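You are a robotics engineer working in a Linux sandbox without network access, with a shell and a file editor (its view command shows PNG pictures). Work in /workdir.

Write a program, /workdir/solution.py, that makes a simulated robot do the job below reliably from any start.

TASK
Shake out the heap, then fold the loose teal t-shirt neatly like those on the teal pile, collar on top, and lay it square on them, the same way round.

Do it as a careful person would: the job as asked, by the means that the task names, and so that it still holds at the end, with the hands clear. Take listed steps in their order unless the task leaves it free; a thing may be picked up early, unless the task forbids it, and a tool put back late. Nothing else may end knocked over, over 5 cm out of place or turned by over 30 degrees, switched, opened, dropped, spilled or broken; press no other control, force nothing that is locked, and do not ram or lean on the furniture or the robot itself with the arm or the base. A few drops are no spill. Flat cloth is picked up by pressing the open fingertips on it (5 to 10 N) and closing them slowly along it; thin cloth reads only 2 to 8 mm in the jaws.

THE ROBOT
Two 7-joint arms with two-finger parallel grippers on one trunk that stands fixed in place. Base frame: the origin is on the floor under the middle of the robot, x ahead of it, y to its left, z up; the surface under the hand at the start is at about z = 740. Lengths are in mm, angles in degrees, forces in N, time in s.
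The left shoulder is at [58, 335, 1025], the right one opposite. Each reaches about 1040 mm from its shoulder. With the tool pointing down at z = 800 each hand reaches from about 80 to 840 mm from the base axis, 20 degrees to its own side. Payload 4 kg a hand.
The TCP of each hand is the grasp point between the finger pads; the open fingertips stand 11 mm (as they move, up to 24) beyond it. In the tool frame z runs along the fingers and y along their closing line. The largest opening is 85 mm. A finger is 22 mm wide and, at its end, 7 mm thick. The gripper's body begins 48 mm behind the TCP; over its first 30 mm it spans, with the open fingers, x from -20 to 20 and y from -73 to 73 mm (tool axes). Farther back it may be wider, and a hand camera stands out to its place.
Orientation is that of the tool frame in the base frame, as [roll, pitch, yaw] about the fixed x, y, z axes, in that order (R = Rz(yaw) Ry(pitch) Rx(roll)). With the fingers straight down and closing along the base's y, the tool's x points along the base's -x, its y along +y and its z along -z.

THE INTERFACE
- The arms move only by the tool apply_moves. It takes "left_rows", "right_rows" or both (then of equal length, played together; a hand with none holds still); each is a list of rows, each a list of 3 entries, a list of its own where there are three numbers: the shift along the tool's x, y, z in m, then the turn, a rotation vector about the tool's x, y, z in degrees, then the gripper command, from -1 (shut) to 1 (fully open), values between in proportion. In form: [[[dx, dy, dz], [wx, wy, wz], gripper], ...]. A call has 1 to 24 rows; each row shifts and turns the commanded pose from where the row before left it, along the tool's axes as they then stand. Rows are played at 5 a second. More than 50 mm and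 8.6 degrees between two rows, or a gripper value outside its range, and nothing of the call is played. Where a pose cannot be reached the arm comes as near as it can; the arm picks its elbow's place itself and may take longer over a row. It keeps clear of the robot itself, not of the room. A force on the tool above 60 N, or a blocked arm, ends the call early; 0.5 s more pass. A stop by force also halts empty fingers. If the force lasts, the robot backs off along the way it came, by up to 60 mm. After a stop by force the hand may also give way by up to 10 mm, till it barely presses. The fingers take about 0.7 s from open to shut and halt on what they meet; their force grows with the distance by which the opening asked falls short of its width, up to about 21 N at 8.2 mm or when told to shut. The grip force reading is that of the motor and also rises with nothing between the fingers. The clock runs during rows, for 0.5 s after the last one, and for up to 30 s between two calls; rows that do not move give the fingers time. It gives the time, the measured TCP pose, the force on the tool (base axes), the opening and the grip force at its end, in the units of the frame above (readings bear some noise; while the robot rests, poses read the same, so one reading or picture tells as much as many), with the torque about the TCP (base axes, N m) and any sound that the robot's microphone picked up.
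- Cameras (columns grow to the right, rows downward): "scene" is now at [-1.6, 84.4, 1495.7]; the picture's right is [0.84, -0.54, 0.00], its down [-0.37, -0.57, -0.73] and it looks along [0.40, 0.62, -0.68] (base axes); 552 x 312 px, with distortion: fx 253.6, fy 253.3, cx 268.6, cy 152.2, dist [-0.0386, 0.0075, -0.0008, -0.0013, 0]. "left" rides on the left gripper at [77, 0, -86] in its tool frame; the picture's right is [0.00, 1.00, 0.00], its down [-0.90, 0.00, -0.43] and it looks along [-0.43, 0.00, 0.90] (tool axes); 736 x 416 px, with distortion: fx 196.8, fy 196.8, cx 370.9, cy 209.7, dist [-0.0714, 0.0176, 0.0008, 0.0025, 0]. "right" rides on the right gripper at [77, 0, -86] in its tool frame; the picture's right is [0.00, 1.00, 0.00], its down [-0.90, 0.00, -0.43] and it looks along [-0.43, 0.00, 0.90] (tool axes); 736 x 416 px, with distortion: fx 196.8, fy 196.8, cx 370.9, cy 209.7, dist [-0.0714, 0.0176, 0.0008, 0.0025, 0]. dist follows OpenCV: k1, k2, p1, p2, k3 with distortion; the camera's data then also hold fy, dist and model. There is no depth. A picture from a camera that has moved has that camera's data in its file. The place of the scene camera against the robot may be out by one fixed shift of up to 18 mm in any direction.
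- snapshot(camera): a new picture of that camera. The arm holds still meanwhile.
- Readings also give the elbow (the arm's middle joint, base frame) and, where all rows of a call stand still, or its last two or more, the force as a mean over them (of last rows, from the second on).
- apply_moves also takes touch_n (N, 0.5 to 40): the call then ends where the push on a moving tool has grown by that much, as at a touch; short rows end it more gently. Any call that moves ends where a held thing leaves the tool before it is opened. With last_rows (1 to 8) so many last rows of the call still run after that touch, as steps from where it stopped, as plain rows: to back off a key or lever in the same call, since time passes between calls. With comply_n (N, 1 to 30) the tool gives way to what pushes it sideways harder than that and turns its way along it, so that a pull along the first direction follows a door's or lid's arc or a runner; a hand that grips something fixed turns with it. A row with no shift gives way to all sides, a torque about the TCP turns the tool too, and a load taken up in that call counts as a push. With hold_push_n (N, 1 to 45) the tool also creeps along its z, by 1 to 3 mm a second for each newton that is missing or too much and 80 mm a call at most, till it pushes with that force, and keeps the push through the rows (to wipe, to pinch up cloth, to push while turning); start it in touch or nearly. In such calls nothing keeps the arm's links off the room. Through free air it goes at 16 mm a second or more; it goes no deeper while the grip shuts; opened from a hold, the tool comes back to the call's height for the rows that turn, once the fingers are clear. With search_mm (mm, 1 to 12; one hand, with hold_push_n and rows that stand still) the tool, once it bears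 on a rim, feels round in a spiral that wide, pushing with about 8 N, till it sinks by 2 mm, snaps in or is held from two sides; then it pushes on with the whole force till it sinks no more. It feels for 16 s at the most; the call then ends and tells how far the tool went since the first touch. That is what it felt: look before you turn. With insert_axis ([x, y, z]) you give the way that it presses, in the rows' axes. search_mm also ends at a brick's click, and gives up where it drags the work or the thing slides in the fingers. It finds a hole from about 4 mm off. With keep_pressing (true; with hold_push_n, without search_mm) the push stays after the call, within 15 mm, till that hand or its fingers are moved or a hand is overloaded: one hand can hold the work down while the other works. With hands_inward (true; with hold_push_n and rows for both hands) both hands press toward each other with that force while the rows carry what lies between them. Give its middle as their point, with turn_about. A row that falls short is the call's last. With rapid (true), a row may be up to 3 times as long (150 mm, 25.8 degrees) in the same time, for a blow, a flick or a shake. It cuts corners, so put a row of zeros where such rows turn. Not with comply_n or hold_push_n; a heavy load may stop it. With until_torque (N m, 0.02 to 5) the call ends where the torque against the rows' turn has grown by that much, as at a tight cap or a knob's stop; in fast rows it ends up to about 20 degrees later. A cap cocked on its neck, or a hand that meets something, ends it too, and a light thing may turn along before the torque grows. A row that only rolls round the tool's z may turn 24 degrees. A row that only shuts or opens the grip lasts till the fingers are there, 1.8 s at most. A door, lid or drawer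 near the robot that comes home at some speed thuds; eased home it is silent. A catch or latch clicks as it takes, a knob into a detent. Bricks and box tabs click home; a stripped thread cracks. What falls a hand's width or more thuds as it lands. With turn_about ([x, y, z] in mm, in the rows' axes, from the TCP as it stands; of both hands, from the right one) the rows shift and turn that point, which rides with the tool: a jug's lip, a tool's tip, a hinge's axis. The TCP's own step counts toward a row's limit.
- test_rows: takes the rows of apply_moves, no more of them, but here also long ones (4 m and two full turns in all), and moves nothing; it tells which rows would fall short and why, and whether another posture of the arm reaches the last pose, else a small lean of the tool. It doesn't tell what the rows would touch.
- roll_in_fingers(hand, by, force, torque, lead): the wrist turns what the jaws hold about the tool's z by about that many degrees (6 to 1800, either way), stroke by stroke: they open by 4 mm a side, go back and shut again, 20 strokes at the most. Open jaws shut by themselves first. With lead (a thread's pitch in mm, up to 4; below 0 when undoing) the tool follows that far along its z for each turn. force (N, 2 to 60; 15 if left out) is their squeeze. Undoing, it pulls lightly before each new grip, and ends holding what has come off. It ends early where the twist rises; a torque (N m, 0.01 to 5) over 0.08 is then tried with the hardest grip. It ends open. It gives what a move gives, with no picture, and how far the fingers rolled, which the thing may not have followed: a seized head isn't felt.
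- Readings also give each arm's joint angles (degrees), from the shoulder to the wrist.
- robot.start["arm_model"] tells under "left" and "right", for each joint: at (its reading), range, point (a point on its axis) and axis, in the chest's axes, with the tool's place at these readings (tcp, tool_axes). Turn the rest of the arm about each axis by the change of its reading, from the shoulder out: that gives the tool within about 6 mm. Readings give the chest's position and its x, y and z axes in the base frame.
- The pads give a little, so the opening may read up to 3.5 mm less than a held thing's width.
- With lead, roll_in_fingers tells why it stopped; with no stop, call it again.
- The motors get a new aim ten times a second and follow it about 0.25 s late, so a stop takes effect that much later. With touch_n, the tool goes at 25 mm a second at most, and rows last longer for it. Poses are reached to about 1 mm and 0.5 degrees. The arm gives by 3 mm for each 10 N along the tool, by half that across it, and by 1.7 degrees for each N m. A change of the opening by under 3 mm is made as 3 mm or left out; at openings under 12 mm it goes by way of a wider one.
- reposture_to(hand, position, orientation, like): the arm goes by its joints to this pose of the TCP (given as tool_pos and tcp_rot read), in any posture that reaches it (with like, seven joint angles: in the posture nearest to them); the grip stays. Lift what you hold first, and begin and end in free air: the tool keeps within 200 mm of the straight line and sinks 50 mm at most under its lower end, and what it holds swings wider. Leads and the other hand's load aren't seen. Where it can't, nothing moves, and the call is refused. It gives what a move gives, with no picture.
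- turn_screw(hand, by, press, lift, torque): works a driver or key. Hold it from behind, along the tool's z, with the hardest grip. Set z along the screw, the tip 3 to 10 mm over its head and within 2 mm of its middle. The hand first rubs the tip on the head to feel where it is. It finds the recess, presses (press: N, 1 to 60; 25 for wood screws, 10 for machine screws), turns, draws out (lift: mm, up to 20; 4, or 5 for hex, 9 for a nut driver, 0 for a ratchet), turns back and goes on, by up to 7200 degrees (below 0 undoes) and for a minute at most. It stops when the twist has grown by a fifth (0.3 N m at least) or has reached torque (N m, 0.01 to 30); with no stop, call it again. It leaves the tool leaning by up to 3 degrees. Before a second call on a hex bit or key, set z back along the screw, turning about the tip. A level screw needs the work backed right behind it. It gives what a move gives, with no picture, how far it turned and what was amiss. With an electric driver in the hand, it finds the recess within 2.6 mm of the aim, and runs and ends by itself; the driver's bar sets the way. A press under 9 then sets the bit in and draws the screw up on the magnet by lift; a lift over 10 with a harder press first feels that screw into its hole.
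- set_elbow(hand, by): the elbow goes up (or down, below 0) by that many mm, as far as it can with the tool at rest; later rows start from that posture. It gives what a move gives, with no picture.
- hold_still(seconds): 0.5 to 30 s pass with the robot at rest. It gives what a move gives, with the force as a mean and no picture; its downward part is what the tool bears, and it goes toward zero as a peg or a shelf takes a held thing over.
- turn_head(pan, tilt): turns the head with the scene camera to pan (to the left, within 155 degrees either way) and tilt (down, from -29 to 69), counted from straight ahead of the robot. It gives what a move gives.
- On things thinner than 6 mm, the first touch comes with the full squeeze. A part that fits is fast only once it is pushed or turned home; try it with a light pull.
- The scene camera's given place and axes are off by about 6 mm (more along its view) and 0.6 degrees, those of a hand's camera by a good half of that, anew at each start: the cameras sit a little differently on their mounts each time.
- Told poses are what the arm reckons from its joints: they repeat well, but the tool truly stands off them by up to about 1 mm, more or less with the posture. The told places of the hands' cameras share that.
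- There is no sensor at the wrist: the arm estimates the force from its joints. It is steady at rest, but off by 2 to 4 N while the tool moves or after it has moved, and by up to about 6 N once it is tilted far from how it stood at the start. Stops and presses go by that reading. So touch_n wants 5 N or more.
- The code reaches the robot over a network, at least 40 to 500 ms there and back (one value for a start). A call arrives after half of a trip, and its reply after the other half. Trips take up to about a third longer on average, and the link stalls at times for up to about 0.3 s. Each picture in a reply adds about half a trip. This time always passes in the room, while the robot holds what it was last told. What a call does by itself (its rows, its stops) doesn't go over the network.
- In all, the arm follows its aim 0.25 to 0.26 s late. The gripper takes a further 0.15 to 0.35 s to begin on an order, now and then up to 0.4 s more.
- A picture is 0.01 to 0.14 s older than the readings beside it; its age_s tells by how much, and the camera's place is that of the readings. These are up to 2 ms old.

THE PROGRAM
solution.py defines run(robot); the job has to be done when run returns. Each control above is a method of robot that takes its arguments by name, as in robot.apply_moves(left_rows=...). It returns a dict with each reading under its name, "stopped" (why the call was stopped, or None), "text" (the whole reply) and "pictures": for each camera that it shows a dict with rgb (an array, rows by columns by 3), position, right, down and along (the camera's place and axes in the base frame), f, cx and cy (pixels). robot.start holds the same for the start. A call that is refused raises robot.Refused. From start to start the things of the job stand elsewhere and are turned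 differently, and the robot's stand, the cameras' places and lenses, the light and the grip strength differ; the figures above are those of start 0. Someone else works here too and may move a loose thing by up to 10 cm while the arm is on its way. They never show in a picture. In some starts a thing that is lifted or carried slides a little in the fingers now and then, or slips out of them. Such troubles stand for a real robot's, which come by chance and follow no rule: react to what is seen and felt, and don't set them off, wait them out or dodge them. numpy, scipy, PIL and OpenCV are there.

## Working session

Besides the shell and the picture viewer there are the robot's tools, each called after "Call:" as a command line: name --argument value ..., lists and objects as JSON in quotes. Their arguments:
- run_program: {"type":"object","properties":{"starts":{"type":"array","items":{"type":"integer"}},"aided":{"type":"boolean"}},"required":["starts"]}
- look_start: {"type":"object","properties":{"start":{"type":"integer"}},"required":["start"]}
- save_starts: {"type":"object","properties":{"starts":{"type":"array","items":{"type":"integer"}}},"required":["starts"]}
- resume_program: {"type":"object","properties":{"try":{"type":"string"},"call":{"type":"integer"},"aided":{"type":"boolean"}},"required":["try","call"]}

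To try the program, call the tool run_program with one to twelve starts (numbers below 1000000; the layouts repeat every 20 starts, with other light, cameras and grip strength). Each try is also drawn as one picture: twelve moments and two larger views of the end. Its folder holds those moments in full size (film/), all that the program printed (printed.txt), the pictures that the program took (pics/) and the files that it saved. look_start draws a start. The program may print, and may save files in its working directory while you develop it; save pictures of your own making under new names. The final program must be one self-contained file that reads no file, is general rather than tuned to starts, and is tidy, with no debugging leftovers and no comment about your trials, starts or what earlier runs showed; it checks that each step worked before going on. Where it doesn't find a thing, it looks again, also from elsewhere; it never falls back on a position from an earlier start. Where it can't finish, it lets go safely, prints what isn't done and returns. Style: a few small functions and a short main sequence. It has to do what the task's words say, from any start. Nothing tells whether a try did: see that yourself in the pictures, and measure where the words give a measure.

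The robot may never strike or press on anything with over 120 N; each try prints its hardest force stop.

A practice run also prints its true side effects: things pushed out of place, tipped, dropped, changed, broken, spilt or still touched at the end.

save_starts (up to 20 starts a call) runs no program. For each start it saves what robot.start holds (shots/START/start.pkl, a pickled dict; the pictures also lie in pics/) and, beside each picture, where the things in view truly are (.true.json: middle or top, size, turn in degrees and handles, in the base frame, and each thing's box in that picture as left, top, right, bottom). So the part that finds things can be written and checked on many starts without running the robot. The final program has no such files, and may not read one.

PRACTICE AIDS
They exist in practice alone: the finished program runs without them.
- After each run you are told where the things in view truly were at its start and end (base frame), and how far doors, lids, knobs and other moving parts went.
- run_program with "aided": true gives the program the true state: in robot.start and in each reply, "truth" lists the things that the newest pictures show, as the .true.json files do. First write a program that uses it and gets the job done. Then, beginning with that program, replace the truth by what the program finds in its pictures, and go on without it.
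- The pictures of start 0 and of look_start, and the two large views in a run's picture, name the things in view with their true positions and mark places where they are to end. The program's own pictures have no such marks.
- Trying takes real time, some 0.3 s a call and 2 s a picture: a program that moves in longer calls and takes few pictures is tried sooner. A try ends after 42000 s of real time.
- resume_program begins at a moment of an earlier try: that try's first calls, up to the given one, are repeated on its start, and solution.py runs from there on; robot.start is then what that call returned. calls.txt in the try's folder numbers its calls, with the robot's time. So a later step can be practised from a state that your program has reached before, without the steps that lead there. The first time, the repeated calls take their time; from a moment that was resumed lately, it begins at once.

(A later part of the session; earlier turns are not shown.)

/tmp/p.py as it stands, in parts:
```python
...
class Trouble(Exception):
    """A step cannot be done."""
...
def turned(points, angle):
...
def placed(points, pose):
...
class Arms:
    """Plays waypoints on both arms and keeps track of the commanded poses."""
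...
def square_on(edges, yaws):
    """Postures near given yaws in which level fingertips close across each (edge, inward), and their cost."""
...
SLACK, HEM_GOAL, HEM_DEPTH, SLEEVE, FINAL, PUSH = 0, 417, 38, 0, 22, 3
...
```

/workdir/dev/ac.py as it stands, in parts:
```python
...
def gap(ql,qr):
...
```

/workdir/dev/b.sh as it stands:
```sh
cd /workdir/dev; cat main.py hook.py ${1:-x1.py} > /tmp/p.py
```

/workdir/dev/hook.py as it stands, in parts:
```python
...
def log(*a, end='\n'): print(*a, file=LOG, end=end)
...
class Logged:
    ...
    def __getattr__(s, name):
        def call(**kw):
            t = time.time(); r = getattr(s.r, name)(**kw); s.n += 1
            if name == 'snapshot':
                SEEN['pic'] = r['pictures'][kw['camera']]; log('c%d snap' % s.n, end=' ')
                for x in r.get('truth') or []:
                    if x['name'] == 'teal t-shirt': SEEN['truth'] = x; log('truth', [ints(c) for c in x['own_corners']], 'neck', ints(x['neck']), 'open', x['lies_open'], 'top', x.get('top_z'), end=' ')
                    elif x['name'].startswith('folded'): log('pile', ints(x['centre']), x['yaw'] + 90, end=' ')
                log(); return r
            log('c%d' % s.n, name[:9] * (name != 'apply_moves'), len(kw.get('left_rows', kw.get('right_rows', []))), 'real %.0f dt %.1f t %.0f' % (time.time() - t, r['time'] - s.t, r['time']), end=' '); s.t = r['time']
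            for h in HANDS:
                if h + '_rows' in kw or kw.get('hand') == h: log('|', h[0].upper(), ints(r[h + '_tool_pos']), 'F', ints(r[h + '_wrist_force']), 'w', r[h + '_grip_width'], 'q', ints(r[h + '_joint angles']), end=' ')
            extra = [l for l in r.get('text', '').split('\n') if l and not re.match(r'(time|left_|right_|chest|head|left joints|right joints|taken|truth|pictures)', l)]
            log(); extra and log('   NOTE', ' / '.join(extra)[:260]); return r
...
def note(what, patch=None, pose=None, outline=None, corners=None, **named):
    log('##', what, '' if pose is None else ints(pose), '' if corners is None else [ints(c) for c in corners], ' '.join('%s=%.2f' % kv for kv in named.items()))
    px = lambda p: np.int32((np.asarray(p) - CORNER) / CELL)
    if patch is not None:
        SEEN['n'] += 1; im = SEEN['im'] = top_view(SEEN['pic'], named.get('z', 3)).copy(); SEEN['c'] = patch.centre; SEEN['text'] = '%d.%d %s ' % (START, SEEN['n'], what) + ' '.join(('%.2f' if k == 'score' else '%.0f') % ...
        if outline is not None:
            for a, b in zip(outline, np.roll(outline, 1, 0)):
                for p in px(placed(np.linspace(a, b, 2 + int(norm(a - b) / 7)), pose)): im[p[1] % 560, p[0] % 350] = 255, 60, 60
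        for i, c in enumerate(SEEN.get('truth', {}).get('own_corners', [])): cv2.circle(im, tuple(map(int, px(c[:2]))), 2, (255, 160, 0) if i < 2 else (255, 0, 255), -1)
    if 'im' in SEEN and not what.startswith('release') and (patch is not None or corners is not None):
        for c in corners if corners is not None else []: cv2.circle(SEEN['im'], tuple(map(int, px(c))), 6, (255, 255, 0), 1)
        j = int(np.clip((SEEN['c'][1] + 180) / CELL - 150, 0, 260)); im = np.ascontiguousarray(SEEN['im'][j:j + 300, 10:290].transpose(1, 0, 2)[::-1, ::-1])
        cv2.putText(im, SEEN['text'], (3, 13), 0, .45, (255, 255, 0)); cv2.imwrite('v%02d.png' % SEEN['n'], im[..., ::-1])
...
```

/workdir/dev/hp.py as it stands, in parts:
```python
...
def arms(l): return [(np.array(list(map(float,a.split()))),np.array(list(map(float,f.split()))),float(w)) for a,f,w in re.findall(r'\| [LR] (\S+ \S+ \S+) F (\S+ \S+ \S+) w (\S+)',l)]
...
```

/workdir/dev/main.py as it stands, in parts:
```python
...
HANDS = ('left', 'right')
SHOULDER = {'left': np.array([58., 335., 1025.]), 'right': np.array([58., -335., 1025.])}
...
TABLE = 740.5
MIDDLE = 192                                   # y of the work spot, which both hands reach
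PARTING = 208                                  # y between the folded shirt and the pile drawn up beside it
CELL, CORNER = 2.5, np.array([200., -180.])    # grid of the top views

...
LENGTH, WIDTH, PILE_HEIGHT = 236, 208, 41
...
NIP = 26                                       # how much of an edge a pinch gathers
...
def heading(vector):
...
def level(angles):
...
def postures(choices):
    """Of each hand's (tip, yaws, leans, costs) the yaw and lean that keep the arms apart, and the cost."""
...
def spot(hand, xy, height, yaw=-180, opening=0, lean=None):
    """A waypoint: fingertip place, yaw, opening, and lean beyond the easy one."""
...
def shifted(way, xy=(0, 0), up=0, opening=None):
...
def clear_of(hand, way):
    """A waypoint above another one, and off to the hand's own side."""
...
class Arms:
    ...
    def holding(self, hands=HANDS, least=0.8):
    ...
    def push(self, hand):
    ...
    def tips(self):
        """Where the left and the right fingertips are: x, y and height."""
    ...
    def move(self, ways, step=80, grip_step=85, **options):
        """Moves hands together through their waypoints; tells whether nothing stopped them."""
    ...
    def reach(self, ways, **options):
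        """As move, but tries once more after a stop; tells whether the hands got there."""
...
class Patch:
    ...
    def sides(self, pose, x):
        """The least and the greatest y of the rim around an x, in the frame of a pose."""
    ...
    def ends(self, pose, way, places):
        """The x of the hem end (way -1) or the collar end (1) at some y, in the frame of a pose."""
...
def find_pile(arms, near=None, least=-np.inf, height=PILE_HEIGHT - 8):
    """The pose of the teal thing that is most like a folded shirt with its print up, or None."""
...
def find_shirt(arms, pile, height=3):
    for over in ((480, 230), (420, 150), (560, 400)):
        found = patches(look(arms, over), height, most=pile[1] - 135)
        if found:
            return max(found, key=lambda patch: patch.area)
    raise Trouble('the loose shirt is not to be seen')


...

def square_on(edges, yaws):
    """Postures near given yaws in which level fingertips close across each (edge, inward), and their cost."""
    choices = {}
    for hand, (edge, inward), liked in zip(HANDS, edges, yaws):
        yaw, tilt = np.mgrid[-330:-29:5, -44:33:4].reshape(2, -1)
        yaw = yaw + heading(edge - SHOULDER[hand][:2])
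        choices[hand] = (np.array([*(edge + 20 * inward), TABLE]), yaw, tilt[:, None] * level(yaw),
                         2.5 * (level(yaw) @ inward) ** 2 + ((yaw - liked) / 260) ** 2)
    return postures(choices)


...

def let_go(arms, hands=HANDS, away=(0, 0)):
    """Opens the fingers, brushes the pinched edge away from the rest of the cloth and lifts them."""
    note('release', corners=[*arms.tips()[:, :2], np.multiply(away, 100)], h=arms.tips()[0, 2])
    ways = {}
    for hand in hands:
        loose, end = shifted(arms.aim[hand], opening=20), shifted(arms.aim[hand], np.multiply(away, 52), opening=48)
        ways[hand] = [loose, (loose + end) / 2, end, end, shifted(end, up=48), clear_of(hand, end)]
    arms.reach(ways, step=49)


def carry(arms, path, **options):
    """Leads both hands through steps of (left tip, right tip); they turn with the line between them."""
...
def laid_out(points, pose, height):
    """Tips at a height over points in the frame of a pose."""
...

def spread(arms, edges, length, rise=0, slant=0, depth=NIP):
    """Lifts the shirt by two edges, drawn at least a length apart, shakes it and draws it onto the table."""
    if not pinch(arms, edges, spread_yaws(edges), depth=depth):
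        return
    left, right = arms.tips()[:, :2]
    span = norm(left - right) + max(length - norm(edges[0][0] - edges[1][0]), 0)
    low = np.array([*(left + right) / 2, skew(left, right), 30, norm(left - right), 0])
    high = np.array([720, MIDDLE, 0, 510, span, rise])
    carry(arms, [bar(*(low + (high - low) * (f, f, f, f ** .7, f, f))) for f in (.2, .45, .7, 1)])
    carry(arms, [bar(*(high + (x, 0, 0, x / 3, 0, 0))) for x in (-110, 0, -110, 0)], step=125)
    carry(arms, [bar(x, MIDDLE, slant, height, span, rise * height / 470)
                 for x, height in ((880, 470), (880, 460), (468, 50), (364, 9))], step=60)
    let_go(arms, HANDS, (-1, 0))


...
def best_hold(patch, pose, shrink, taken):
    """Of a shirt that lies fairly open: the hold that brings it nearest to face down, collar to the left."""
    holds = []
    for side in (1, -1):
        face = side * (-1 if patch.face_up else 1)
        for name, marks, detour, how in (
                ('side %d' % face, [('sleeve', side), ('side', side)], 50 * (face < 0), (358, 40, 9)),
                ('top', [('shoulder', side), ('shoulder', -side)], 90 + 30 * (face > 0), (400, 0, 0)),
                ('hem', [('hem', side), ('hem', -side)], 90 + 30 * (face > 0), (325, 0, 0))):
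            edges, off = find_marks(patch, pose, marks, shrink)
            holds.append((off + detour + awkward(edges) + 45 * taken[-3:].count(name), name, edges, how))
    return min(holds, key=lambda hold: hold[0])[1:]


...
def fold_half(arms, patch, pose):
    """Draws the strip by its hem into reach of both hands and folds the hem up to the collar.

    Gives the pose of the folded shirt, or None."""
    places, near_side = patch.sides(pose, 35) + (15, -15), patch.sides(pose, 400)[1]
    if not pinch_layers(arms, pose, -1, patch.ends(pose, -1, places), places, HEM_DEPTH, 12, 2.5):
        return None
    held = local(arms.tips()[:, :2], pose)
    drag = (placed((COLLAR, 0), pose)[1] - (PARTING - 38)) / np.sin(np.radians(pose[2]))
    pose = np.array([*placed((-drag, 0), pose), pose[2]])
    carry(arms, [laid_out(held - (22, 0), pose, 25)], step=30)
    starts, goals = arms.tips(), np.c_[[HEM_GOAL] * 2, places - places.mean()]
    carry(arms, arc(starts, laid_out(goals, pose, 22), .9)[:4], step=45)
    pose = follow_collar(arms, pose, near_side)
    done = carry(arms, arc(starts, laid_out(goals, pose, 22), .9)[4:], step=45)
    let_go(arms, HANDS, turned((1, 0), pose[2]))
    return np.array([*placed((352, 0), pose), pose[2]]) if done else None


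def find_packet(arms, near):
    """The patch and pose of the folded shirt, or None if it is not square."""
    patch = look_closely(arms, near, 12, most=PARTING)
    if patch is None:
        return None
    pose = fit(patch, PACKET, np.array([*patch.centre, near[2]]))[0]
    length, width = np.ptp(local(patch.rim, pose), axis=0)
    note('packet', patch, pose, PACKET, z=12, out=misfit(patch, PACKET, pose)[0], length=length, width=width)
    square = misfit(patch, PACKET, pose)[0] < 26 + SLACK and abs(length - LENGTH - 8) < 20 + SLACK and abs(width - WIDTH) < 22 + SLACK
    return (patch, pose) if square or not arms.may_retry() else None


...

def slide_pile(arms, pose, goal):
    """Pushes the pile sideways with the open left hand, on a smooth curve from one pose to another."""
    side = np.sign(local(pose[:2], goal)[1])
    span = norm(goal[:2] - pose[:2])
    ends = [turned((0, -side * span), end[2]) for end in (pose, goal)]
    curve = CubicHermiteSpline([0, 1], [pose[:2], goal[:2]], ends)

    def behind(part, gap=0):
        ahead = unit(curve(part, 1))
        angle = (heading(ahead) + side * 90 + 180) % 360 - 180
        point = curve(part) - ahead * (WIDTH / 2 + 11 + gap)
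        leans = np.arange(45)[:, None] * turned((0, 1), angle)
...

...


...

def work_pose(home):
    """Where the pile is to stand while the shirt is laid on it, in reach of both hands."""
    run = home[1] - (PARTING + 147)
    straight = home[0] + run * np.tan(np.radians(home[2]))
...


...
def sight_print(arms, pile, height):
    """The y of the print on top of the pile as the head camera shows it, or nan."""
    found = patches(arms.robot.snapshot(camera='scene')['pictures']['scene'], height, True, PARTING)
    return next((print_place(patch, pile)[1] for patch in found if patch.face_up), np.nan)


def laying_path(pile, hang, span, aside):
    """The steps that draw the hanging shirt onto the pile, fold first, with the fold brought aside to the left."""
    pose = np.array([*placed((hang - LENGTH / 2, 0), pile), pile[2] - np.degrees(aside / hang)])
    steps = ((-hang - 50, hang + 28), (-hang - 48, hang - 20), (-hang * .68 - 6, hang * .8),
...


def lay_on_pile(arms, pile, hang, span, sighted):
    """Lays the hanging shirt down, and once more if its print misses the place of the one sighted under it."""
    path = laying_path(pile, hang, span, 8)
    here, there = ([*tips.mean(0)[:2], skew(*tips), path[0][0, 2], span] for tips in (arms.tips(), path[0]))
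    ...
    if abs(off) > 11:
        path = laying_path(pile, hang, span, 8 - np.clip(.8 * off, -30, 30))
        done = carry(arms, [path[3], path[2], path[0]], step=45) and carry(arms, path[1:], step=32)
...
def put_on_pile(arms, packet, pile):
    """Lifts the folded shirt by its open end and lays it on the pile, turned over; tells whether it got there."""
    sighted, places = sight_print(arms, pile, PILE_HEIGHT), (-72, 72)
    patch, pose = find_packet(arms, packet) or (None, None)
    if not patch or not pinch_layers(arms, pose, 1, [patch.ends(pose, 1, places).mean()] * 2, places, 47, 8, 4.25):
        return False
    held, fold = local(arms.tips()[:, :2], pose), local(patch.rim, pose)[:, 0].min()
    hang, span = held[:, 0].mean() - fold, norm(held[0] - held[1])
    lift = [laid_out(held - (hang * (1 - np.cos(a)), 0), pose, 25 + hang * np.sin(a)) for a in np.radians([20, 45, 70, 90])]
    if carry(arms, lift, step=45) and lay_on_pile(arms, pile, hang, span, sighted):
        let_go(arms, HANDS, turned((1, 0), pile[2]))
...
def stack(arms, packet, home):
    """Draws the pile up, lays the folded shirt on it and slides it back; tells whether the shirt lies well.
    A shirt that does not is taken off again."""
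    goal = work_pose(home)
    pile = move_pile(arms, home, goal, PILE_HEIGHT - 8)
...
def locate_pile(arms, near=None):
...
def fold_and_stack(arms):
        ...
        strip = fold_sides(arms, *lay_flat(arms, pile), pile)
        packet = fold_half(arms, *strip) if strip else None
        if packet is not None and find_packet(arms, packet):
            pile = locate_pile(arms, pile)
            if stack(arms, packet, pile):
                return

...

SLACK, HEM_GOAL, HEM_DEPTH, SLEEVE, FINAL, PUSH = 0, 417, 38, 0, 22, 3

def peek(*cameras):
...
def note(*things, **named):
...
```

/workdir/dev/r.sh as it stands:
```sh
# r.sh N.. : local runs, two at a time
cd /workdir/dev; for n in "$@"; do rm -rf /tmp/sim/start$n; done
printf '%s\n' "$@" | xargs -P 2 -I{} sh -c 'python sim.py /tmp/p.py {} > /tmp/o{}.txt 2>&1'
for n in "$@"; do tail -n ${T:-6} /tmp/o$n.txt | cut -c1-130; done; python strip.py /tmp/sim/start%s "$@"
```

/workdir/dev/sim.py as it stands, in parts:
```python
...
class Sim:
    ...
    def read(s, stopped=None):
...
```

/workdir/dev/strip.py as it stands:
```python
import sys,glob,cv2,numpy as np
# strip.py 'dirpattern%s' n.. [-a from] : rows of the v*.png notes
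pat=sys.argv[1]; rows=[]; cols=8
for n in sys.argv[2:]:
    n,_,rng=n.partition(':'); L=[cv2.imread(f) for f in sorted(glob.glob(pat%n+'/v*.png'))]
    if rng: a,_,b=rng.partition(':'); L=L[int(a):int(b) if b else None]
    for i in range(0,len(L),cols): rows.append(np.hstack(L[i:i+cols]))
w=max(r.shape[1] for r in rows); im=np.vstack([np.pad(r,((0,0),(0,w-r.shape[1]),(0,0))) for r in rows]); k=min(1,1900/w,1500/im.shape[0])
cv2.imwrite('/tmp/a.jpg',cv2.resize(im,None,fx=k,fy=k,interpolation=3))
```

```bash
cd /workdir/dev; grep -h "^## packet" ../runs/014_start*/log.txt | awk '{print $3,$4,$5,$6,$7,$8,$9}' | cut -c1-80; python - <<'E'
import numpy as np, main as m
for px,py,a in ((560,60,85),(600,70,92),(520,70,80),(640,70,85)):
  pose=np.array([px,py,a],float)
  for pl in (72,79,84):
    edges=[(m.placed((110,y),pose),m.turned((-1,0),a)) for y in (-pl,pl)]
    p,c=m.square_on(edges,(-180,-180))
    print(px,a,pl,{h:(round(v[0]),v[1].round().tolist()) for h,v in p.items()},round(c,2))
E
```

```text
534 70 81 z=12.00 out=16.00 length=234.95 width=215.93
533 70 82 z=12.00 out=14.00 length=235.37 width=216.08
545 62 81 z=12.00 out=8.00 length=245.72 width=202.41
546 62 81 z=12.00 out=8.39 length=246.30 width=202.47
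549 63 83 z=12.00 out=22.79 length=247.63 width=223.45
552 62 85 z=12.00 out=18.79 length=246.53 width=218.98
541 60 80 z=12.00 out=24.00 length=248.66 width=225.15
539 60 80 z=12.00 out=22.00 length=247.79 width=224.42
558 96 94 z=12.00 out=17.18 length=208.03 width=215.36
528 61 80 z=12.00 out=15.98 length=245.35 width=217.91
528 62 79 z=12.00 out=11.59 length=245.23 width=215.69
562 66 75 z=12.00 out=54.00 length=257.05 width=257.48
563 66 76 z=12.00 out=50.00 length=253.03 width=254.28
533 73 83 z=12.00 out=20.00 length=247.36 width=221.36
533 75 83 z=12.00 out=20.00 length=246.62 width=221.45
517 70 82 z=12.00 out=8.00 length=222.42 width=209.29
519 69 78 z=12.00 out=10.39 length=228.51 width=214.39
568 64 85 z=12.00 out=11.59 length=238.11 width=207.10
566 65 86 z=12.00 out=10.79 length=238.44 width=207.60
560 85 72 {'left': (-181, [-4.0, 0.0]), 'right': (-186, [20.0, -2.0])} 0.14
560 85 79 {'left': (-186, [-0.0, 0.0]), 'right': (-185, [20.0, -2.0])} 0.12
560 85 84 {'left': (-186, [-0.0, 0.0]), 'right': (-185, [16.0, -1.0])} 0.09
600 92 72 {'left': (-179, [-4.0, -0.0]), 'right': (-177, [20.0, 1.0])} 0.13
600 92 79 {'left': (-174, [-4.0, -0.0]), 'right': (-177, [20.0, 1.0])} 0.14
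600 92 84 {'left': (-179, [-0.0, -0.0]), 'right': (-177, [16.0, 1.0])} 0.12
520 80 72 {'left': (-187, [-8.0, 1.0]), 'right': (-183, [16.0, -1.0])} 0.2
520 80 79 {'left': (-187, [-4.0, 0.0]), 'right': (-187, [16.0, -2.0])} 0.14
520 80 84 {'left': (-187, [-4.0, 0.0]), 'right': (-187, [12.0, -1.0])} 0.11
640 85 72 {'left': (-184, [8.0, -1.0]), 'right': (-185, [28.0, -2.0])} 0.28
640 85 79 {'left': (-189, [8.0, -1.0]), 'right': (-185, [28.0, -2.0])} 0.27
640 85 84 {'left': (-189, [8.0, -1.0]), 'right': (-184, [28.0, -2.0])} 0.27
```

```bash
cd /workdir/dev
python - <<'E'
import re
s=open('main.py').read()
def rep(a,b,n=1):
    global s
    assert s.count(a)==n,(a,s.count(a))
    s=s.replace(a,b)
rep("""PARTING = 208                                  # y between the folded shirt and the pile drawn up beside it
""","""MARGIN = 147                                   # from the pile's middle to where other things may begin
""")
# pinch
a=s.index("def square_on("); b=s.index("def let_go(")
s=s[:a]+'''def square_on(edges, yaws, hands=HANDS):
    """Postures near given yaws in which level fingertips close across each (edge, inward), and their cost."""
    choices = {}
    for hand, (edge, inward), liked in zip(hands, edges, yaws):
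        yaw, tilt = np.mgrid[-330:-29:5, -44:33:4].reshape(2, -1)
        yaw = yaw + heading(edge - SHOULDER[hand][:2])
        choices[hand] = (np.array([*(edge + 20 * inward), TABLE]), yaw, tilt[:, None] * level(yaw),
                         2.5 * (level(yaw) @ inward) ** 2 + ((yaw - liked) / 260) ** 2)
    return postures(choices)


def resting(lean):
    """The height of the fingertips' middle when their lower edge lies on the cloth."""
    return 3 + 11 * np.sin(np.radians(norm(lean)))


def nip(hand, edge, inward, yaw, lean, opening, depth, dip):
    """The open and the shut waypoint of a pinch whose inner finger stays at a depth inside of an edge.

    The outer finger does the gathering. With a dip it stands lower, and scoops up many layers."""
    closing, slope = turned([0, 1], yaw), opening / 2 * np.sin(np.radians(dip))
    closing *= closing @ inward
    way = spot(hand, edge + inward * depth - closing * opening / 2, resting(lean) + slope, yaw, opening,
               lean + dip * closing)
    return way, shifted(way, closing * opening / 2, -slope / 2, 0)


def gather(arms, nips, force):
    """Presses the open fingers on the cloth with a force and closes them slowly; tells whether they got there."""
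    if not arms.reach({h: [clear_of(h, w), shifted(w, up=70), *[shifted(w, up=30)] * 2] for h, (w, _) in nips.items()}):
        return False
    idle, ways = {hand: arms.push(hand) for hand in nips}, {}
    arms.move({h: [shifted(w, up=8), w, w] for h, (w, _) in nips.items()}, step=25)
    for hand, (way, shut) in nips.items():
        rise = np.clip((arms.push(hand) - idle[hand] - force) / 3, -7, 12)
        ways[hand] = [shifted(way, up=rise, opening=way[4] * .82), *[shifted(shut, up=rise)] * 2]
    arms.reach(ways, step=25, grip_step=way[4] / 4.9)
    return True


def lift_edges(arms, edges, least=0.8):
    """Lifts the pinched edges a little; lets them go again unless each is so thick in the jaws."""
    hands = HANDS[:len(edges)]
    arms.reach({hand: [shifted(arms.aim[hand], up=25)] for hand in hands}, step=26)
    if arms.holding(hands, least):
        return True
    note('release thin', corners=[], w=min(arms.state[h + '_grip_width'] for h in hands))
    arms.reach({hand: [shifted(arms.aim[hand], up=-11)] for hand in hands}, step=26)
    let_go(arms, hands, -np.mean([inward for _, inward in edges], axis=0))
    return False


def pinch(arms, edges, yaws, opening=42, depth=NIP, dip=0, force=9, least=0.8):
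    """Takes the cloth at one or two (edge, inward), the first with the left hand; tells whether they hold it."""
    nips = {hand: nip(hand, *edge, *stance, opening, depth, dip)
            for (hand, stance), edge in zip(square_on(edges, yaws)[0].items(), edges)}
    return gather(arms, nips, force) and lift_edges(arms, edges, least)


def pinch_in_turn(arms, edges, yaws, opening, depth, dip, force, least):
    """As pinch, for edges close together: the right hand pinches upright, then leans aside for the left one."""
    stances, upright = square_on(edges, yaws)[0], square_on(edges[1:], yaws[1:], ['right'])[0]['right']
    left, first, aside = (nip(hand, *edge, *stance, opening, depth, dip) for hand, edge, stance in (
        ('left', edges[0], stances['left']), ('right', edges[1], upright), ('right', edges[1], stances['right'])))
    arms.reach({'left': [shifted(left[0], (0, 110), 170)], 'right': [clear_of('right', first[0])]})
    if not gather(arms, {'right': first}, force):
        return False
    arms.reach({'right': [shifted(arms.aim['right'], up=8), aside[1]]}, step=25)
    gather(arms, {'left': left}, force)
    return lift_edges(arms, edges, least)


def pinch_layers(arms, how, pose, way, ends, places, depth, dip, least):
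    """Pinches all layers at the hem end (way -1) or the collar end (1); deeper if the first pinch is too thin."""
    edges = [(placed(edge, pose), turned((-way, 0), pose[2])) for edge in zip(ends, places)]
    return (how(arms, edges, (-180, -180), depth + 22, depth, dip, 19, least)
            or how(arms, edges, (-180, -180), depth + 36, depth + 13, dip, 21, 0.8))


'''+s[b:]
rep("""        ways[hand] = [loose, (loose + end) / 2, end, end, shifted(end, up=48), clear_of(hand, end)]
""","""        wide = shifted(end, up=18, opening=80)
        ways[hand] = [loose, (loose + end) / 2, end, end, shifted(end, up=48), shifted(wide, up=97), clear_of(hand, wide)]
""")
# spread
rep('''def spread(arms, edges, length, rise=0, slant=0, depth=NIP):
    """Lifts the shirt by two edges, drawn at least a length apart, shakes it and draws it onto the table."""''',
'''def spread(arms, edges, least, most=np.inf, rise=0, slant=0, depth=NIP):
    """Lifts the shirt by two edges, held so far apart, shakes it and draws it onto the table."""''')
rep("""    left, right = arms.tips()[:, :2]
    span = norm(left - right) + max(length - norm(edges[0][0] - edges[1][0]), 0)
""","""    (left, right), apart = arms.tips()[:, :2], norm(edges[0][0] - edges[1][0])
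    span = norm(left - right) + np.clip(apart, least, most) - apart
""")
rep("(358, 40, 9)),","side_hold()),")
rep("(400, 0, 0)),","(400,)),")
rep("(325, 0, 0))):","(325,))):")
rep("most=pile[1] - 135)","most=pile[1] - MARGIN + 12)")
# fold_half
rep("""    places, near_side = patch.sides(pose, 35) + (15, -15), patch.sides(pose, 400)[1]
    if not pinch_layers(arms, pose, -1,""","""    sides, near_side = patch.sides(pose, 35), patch.sides(pose, 400)[1]
    places = sides.mean() + np.array([-1, 1]) * max(np.ptp(sides) / 2 - 15, 74)
    if not pinch_layers(arms, pinch, pose, -1,""")
rep("(PARTING - 38))","(MIDDLE - 22))")
rep("laid_out(goals, pose, 22), .9)[:4]","laid_out(goals, pose, 26), .9)[:4]")
rep("laid_out(goals, pose, 22), .9)[4:]","laid_out(goals, pose, 26), .9)[4:]")
rep('''def find_packet(arms, near):''','''def find_packet(arms, near, pile):''')
rep("12, most=PARTING)","12, most=pile[1] - MARGIN)")
rep("""        slide_pile(arms, pose, goal)
        pose = find_pile(arms, goal, PARTING, height)""","""        slide_pile(arms, pose, goal)
        pose = find_pile(arms, goal, min(pose[1], goal[1]) - MARGIN, height)""")
rep('''def work_pose(home):
    """Where the pile is to stand while the shirt is laid on it, in reach of both hands."""
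    run = home[1] - (PARTING + 147)''','''def work_pose(home, packet):
    """Where the pile is to stand while the shirt is laid on it: beside the shirt, in reach of both hands."""
    run = home[1] - (packet[1] + 2 * MARGIN)''')
rep("height, True, PARTING)\n    return next(","height, True, pile[1] - MARGIN)\n    return next(")
rep("pose = np.array([*placed((hang - LENGTH / 2, 0), pile)","pose = np.array([*placed((hang - LENGTH / 2 + 9, 0), pile)")
rep("path = laying_path(pile, hang, span, 8)","path = laying_path(pile, hang, span, 0)")
rep("span, 8 - np.clip(.8 * off, -30, 30))","span, -np.clip(.8 * off, -30, 30))")
rep("""(-72, 72)
    patch, pose = find_packet(arms, packet) or (None, None)
    if not patch or not pinch_layers(arms, pose, 1, [patch.ends(pose, 1, places).mean()] * 2, places, 47, 8, 4.25):
        return False
""","""(-74, 74)
    patch, pose = find_packet(arms, packet, pile) or (None, None)
    if not patch or not pinch_layers(arms, pinch_in_turn, pose, 1, [patch.ends(pose, 1, places).mean()] * 2, places, 47, DIP, 4.25):
        return False
    peek('left', 'right')
""")
rep("""    if carry(arms, lift, step=45) and lay_on_pile(""","""    carry(arms, lift[:2], step=45); peek('left', 'right', 'scene'); lift = lift[2:]
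    if carry(arms, lift, step=45) and lay_on_pile(""")
rep("goal = work_pose(home)","goal = work_pose(home, packet)")
rep("""        packet = fold_half(arms, *strip) if strip else None
        if packet is not None and find_packet(arms, packet):
            pile = locate_pile(arms, pile)
            if stack(arms, packet, pile):
""","""        near = fold_half(arms, *strip) if strip else None
        packet = near is not None and find_packet(arms, near, pile)
        if packet:
            pile = locate_pile(arms, pile)
            if stack(arms, packet[1], pile):
""")
rep("SLACK, HEM_GOAL, HEM_DEPTH, SLEEVE, FINAL, PUSH = 0, 417, 38, 0, 22, 3","SLACK, HEM_GOAL, HEM_DEPTH, SLEEVE, FINAL, PUSH, DIP = 0, 413, 38, -3, 22, 3, 8\n\n\ndef side_hold():\n    return 352, 352, 40, 9")
open('main.py','w').write(s)
E
grep -n PARTING main.py; cat x3.py x4.py | head -40
```

```text
real_run = run
def run(robot):
    global ATTEMPTS, HEM_GOAL
    ATTEMPTS = 1; HEM_GOAL = 440
    r = SEEN['robot'] = Logged(robot); real_run(r)


real_run = run
def run(robot):
    global sight_print, lay_on_pile, HEM_GOAL, LAST_RETRY
    HEM_GOAL = 440; LAST_RETRY = 0
    plain = sight_print; sight_print = lambda a, p, h: plain(a, p, h) + (h > 50) * (25 if START % 2 else -25)
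    if START > 3:
        p2 = lay_on_pile; lay_on_pile = lambda *a: p2(*a) and False
    r = SEEN['robot'] = Logged(robot); real_run(r)
```

```bash
cd /workdir/dev; cat > x1.py <<'E'


real_run = run
def run(robot):
    global SLEEVE, SLACK, LAST_RETRY, LAST_LAY, lay_flat, HEM_GOAL, DIP, side_hold, spread
    if os.environ.get('LAYERS'): HEM_GOAL = 430
    DIP = [8, 6][START % 2]
    LAST_RETRY, LAST_LAY = 0, 345
    Arms.may_retry = lambda s: SEEN['phase'] == 'lay' and s.state['time'] < 275
    log('VARIANT', DIP)
    rng = np.random.default_rng(START); plain_spread = spread
    def spread(arms, edges, *how, **named):
        if len(how) == 4:
            span, slant = rng.choice([340, 357]), rng.choice([3, 9]); how = (span, span, 40, slant)
            log('## release side', 'span=%d slant=%d apart=%d' % (span, slant, norm(edges[0][0] - edges[1][0])))
        plain_spread(arms, edges, *how, **named)
    plain = lay_flat
    def lay_flat(*a):
        if SEEN.get('phase') == 'fold' and r.t > 270: raise Trouble('no time for another attempt')
        SEEN['phase'] = 'lay'
        found = plain(*a); SEEN['phase'] = 'fold'; log('FLAT', SEEN['n']); return found
    r = SEEN['robot'] = Logged(robot)
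    try: real_run(r)
    except Exception:
        import traceback; log(traceback.format_exc())
E
sed -i "s/'w', r\[h + '_grip_width'\], 'q'/'w', r[h + '_grip_width'], 'T', ints(np.multiply(r.get(h + '_torque', 0), 100)), 'q'/" hook.py
sed -i "s/    if 'im' in SEEN and not what/    if 'im' in SEEN and not what/" hook.py
sh b.sh; time LAYERS=1 FLAT=1 T=3 sh r.sh 1 2; grep -A14 "^## packet" /tmp/sim/start1/log.txt | tail -16 | cut -c1-200
```

```text
  !! singularright t 47 call 25 [ 36.  40.   3. 113. -32.   9.   2.]
Not done: the shirt does not lie neatly on the pile
== start 1 sim 144 awake 56 real 27
  !! singularright t 46 call 24 [ 41.  36.   7. 116. -30.  10.  -6.]
Not done: the shirt does not lie neatly on the pile
== start 2 sim 137 awake 50 real 25
c47 snap truth ['598 156 744', '489 140 744', '511 29 744', '577 81 748'] neck 556 144 741 open 0 top None 
## packet 541 46 94  z=12.00 out=31.97 length=239.83 width=235.66
c48  5 real 0 dt 2.0 t 85 | L 610 263 934 F 2 -1 1 w 69.0 T 0 q 4 44 3 63 -9 81 -3 | R 459 72 887 F 0 0 -1 w 69.0 T 0 q 55 46 14 68 -6 71 -37 
c49  5 real 0 dt 1.7 t 87 | R 459 143 793 F 2 0 -1 w 69.0 T 0 q 57 59 13 58 -7 68 -41 
c50  3 real 0 dt 1.3 t 88 | R 459 143 763 F -1 -1 -1 w 69.0 T 0 q 57 61 13 59 -8 65 -41 
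c51  7 real 1 dt 2.1 t 90 | R 462 109 765 F 1 -1 7 w 7.7 T 0 q 56 58 12 66 -7 60 -39 
c52  3 real 1 dt 1.3 t 92 | R 457 109 773 F 0 1 0 w 7.7 T 0 q 64 53 18 79 -2 45 -46 
c53  5 real 1 dt 1.7 t 94 | L 610 153 794 F -1 0 -1 w 69.0 T 0 q 14 55 2 68 -10 64 -11 
c54  3 real 1 dt 1.3 t 95 | L 610 153 764 F 1 -1 1 w 69.0 T 0 q 14 57 2 69 -11 61 -10 
c55  7 real 1 dt 2.1 t 97 | L 613 120 766 F -1 -1 4 w 5.2 T 0 q 17 58 2 65 -11 62 -13 
c56  1 real 0 dt 0.9 t 98 | L 613 120 791 F -1 2 0 w 5.2 T 0 q 17 56 2 65 -11 65 -14 | R 457 109 798 F -1 0 -1 w 7.7 T 0 q 64 51 19 79 -2 48 -46 
c57 snap truth ['604 120 789', '486 110 804', '511 30 744', '572 78 748'] neck 556 144 741 open 0 top None 
c58 snap truth ['604 120 789', '486 110 804', '511 31 744', '572 79 748'] neck 556 144 741 open 0 top None 
c59  4 real 1 dt 2.1 t 100 | L 617 68 921 F 2 -1 1 w 5.2 T 0 q 18 52 0 51 -14 83 -18 | R 462 52 921 F 1 1 -2 w 7.7 T 0 q 56 35 15 82 -3 57 -37 
c60 snap truth ['608 68 918', '491 58 924', '515 38 768', '533 96 810'] neck 561 137 800 open 0 top None 
c61 snap truth ['608 68 918', '491 58 924', '515 38 768', '533 96 809'] neck 560 137 799 open 0 top None 
real	0m27.714s
user	0m51.958s
sys	0m0.401s
```

```bash
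cd /workdir/dev; cat ac.py | head -40; grep -n "clear\|!!" sim.py | head
```

```text
import re,glob,numpy as np
from kin import Arm
A={h:Arm(h) for h in ('left','right')}
def segd(a,b,c,d):
    t=np.linspace(0,1,21)[:,None]; return np.linalg.norm((a+(b-a)*t)[:,None]-(c+(d-c)*t)[None],axis=2).min()
def caps(h,q):
    p,R,P,_=A[h].fk(np.array(q,float)); return [(P[1],P[3],'upper'),(P[3],P[5],'fore'),(P[5],p-R[:,2]*75,'hand'),(p-R[:,2]*60,p+R[:,2]*15,'fing'),(p+R@[30,0,-90],p+R@[77,0,-86],'cam')],P
def gap(ql,qr):
    L,Pl=caps('left',ql); R,Pr=caps('right',qr); return sorted((round(segd(a,b,c,d)),n,k) for a,b,n in L for c,d,k in R),Pl,Pr
if __name__=='__main__':
  import sys
  rows=[]
  for f in sorted(glob.glob('/workdir/runs/%s_start*/log.txt'%sys.argv[1])):
    T=open(f).read().split('\n')
    for l,nx in zip(T,T[1:]):
        q=re.findall(r'\| [LR] (\S+ \S+ \S+) .*? q ((?:-?\d+ ){7})',l)
        if len(q)==2:
            g,Pl,Pr=gap(*[list(map(float,x[1].split())) for x in q]); rows.append((g[0][0],f.split('/')[-2][4:],l.split()[0],g[:2],'STOP' if 'meet' in nx else 'leant' if 'leant' in nx else '',q[0][0],q[1][0],Pl[3].round(),Pr[3].round()))
  seen=set()
  for r in sorted(rows,key=lambda r:r[0]):
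    k=(r[1],r[0]//6,r[3][0][1:],r[4])
    if k in seen or (r[0]>165 and not r[4]): continue
    seen.add(k); print(*r[1:])
75:        if s.t - s.warned.get(kind, -9) > 6: print('  !!', kind, 't %.0f call %d' % (s.t, s.calls), *a)
```

View /tmp/a.jpg

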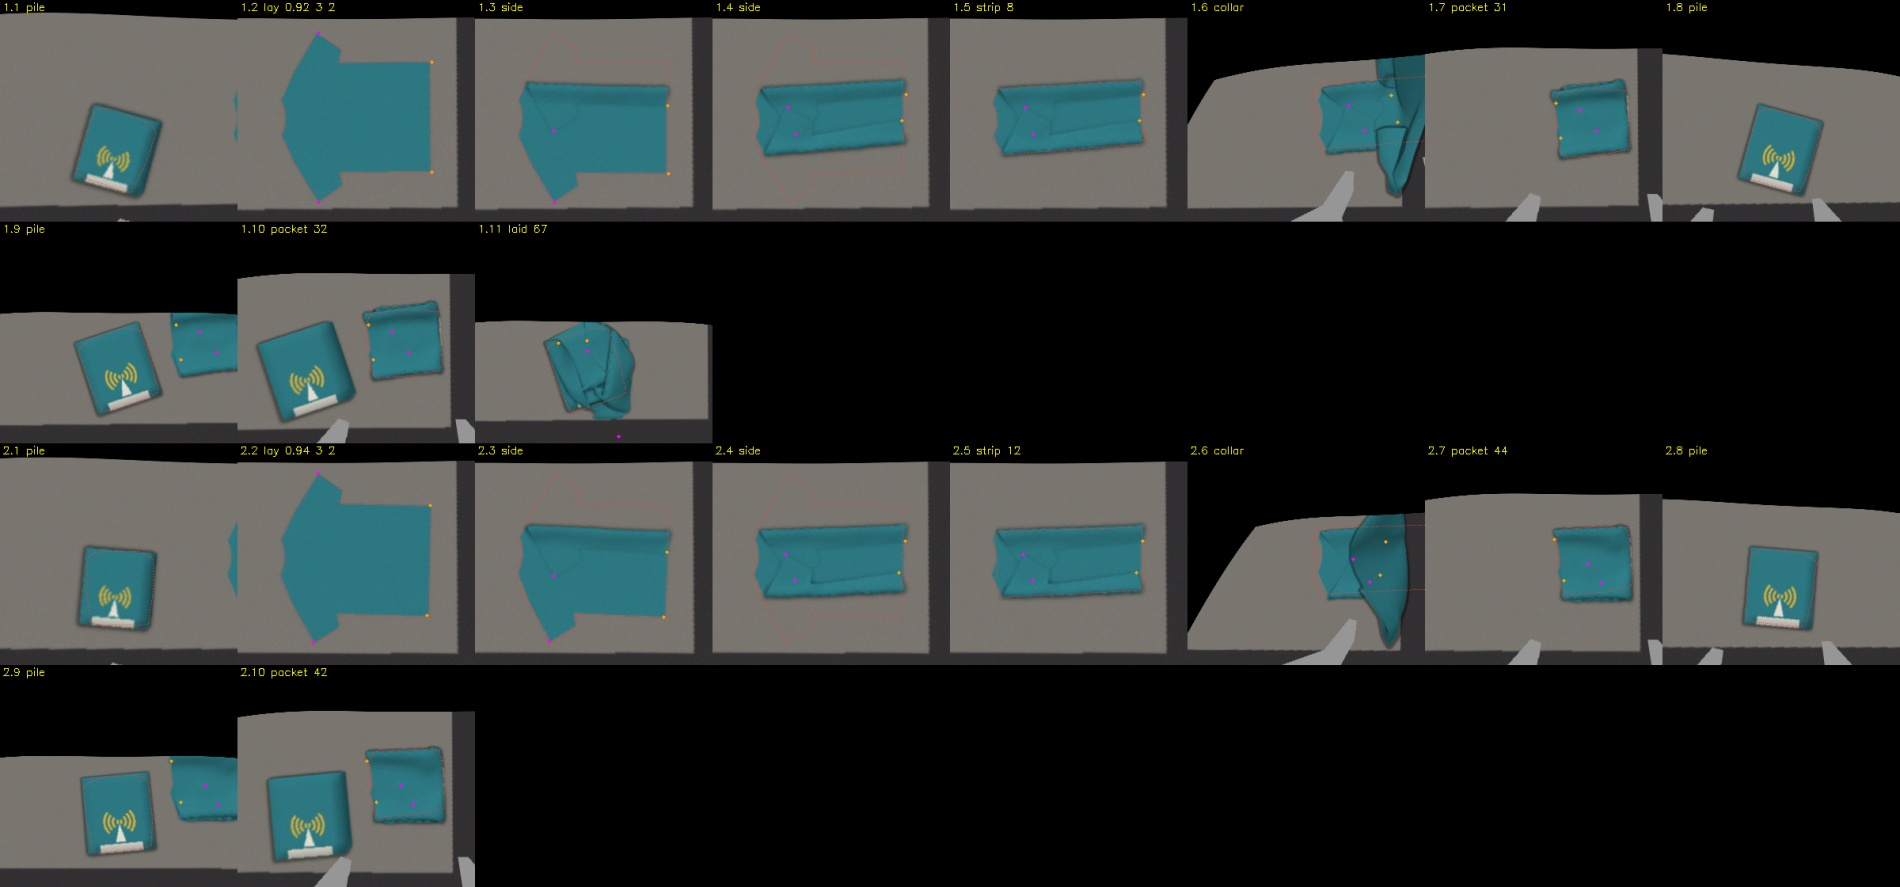

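```bash
cd /workdir/dev; cat > ac2.py <<'E'
import re,sys
from ac import gap
for f in sys.argv[1:]:
    q={}; out=[]
    for l in open(f):
        m=re.findall(r'\| ([LR]) .*? q ((?:-?\d+ ){7})',l)
        for h,v in m: q[h]=list(map(float,v.split()))
        if m and len(q)==2:
            g=gap(q['L'],q['R'])[0]
            big=[x for x in g if x[1] not in('fing','cam') and x[2] not in ('fing','cam')][0]
            if g[0][0]<112 or big[0]<150: out.append('%s %s %s'%(l.split()[0],g[0],big))
    print(f); print('\n'.join(out))
E
python ac2.py /tmp/sim/start1/log.txt /tmp/sim/start2/log.txt
```

```text
/tmp/sim/start1/log.txt
c25 (112, 'hand', 'cam') (147, 'fore', 'hand')
c28 (124, 'hand', 'cam') (147, 'fore', 'fore')
c29 (101, 'hand', 'cam') (159, 'hand', 'hand')
c30 (110, 'hand', 'cam') (183, 'hand', 'hand')
c56 (109, 'hand', 'cam') (159, 'fore', 'fore')
c59 (109, 'hand', 'cam') (161, 'fore', 'fore')
c63 (106, 'hand', 'cam') (172, 'hand', 'hand')
c64 (109, 'fing', 'cam') (174, 'hand', 'hand')
c67 (110, 'hand', 'cam') (171, 'hand', 'hand')
c68 (107, 'hand', 'cam') (171, 'hand', 'hand')
/tmp/sim/start2/log.txt
c29 (98, 'hand', 'cam') (162, 'hand', 'hand')
c53 (109, 'fing', 'cam') (186, 'hand', 'hand')
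c56 (111, 'hand', 'cam') (166, 'fore', 'fore')
c59 (107, 'hand', 'cam') (175, 'hand', 'hand')
c63 (109, 'hand', 'cam') (171, 'hand', 'hand')
c64 (108, 'hand', 'cam') (175, 'hand', 'hand')
```

```bash
cd /workdir/dev; sh b.sh; (LAYERS=1 T=2 sh r.sh 3 4; grep -c "release side" /tmp/sim/start3/log.txt /tmp/sim/start4/log.txt; grep -h Traceback /tmp/sim/start[34]/log.txt); cp main.py main_r015.py; cp x1.py x1_r015.py; cp /tmp/p.py ../solution.py
```

```text
Not done: the shirt does not lie neatly on the pile
== start 3 sim 249 awake 118 real 59
Not done: the shirt does not lie neatly on the pile
== start 4 sim 272 awake 131 real 66
/tmp/sim/start3/log.txt:1
/tmp/sim/start4/log.txt:0
```

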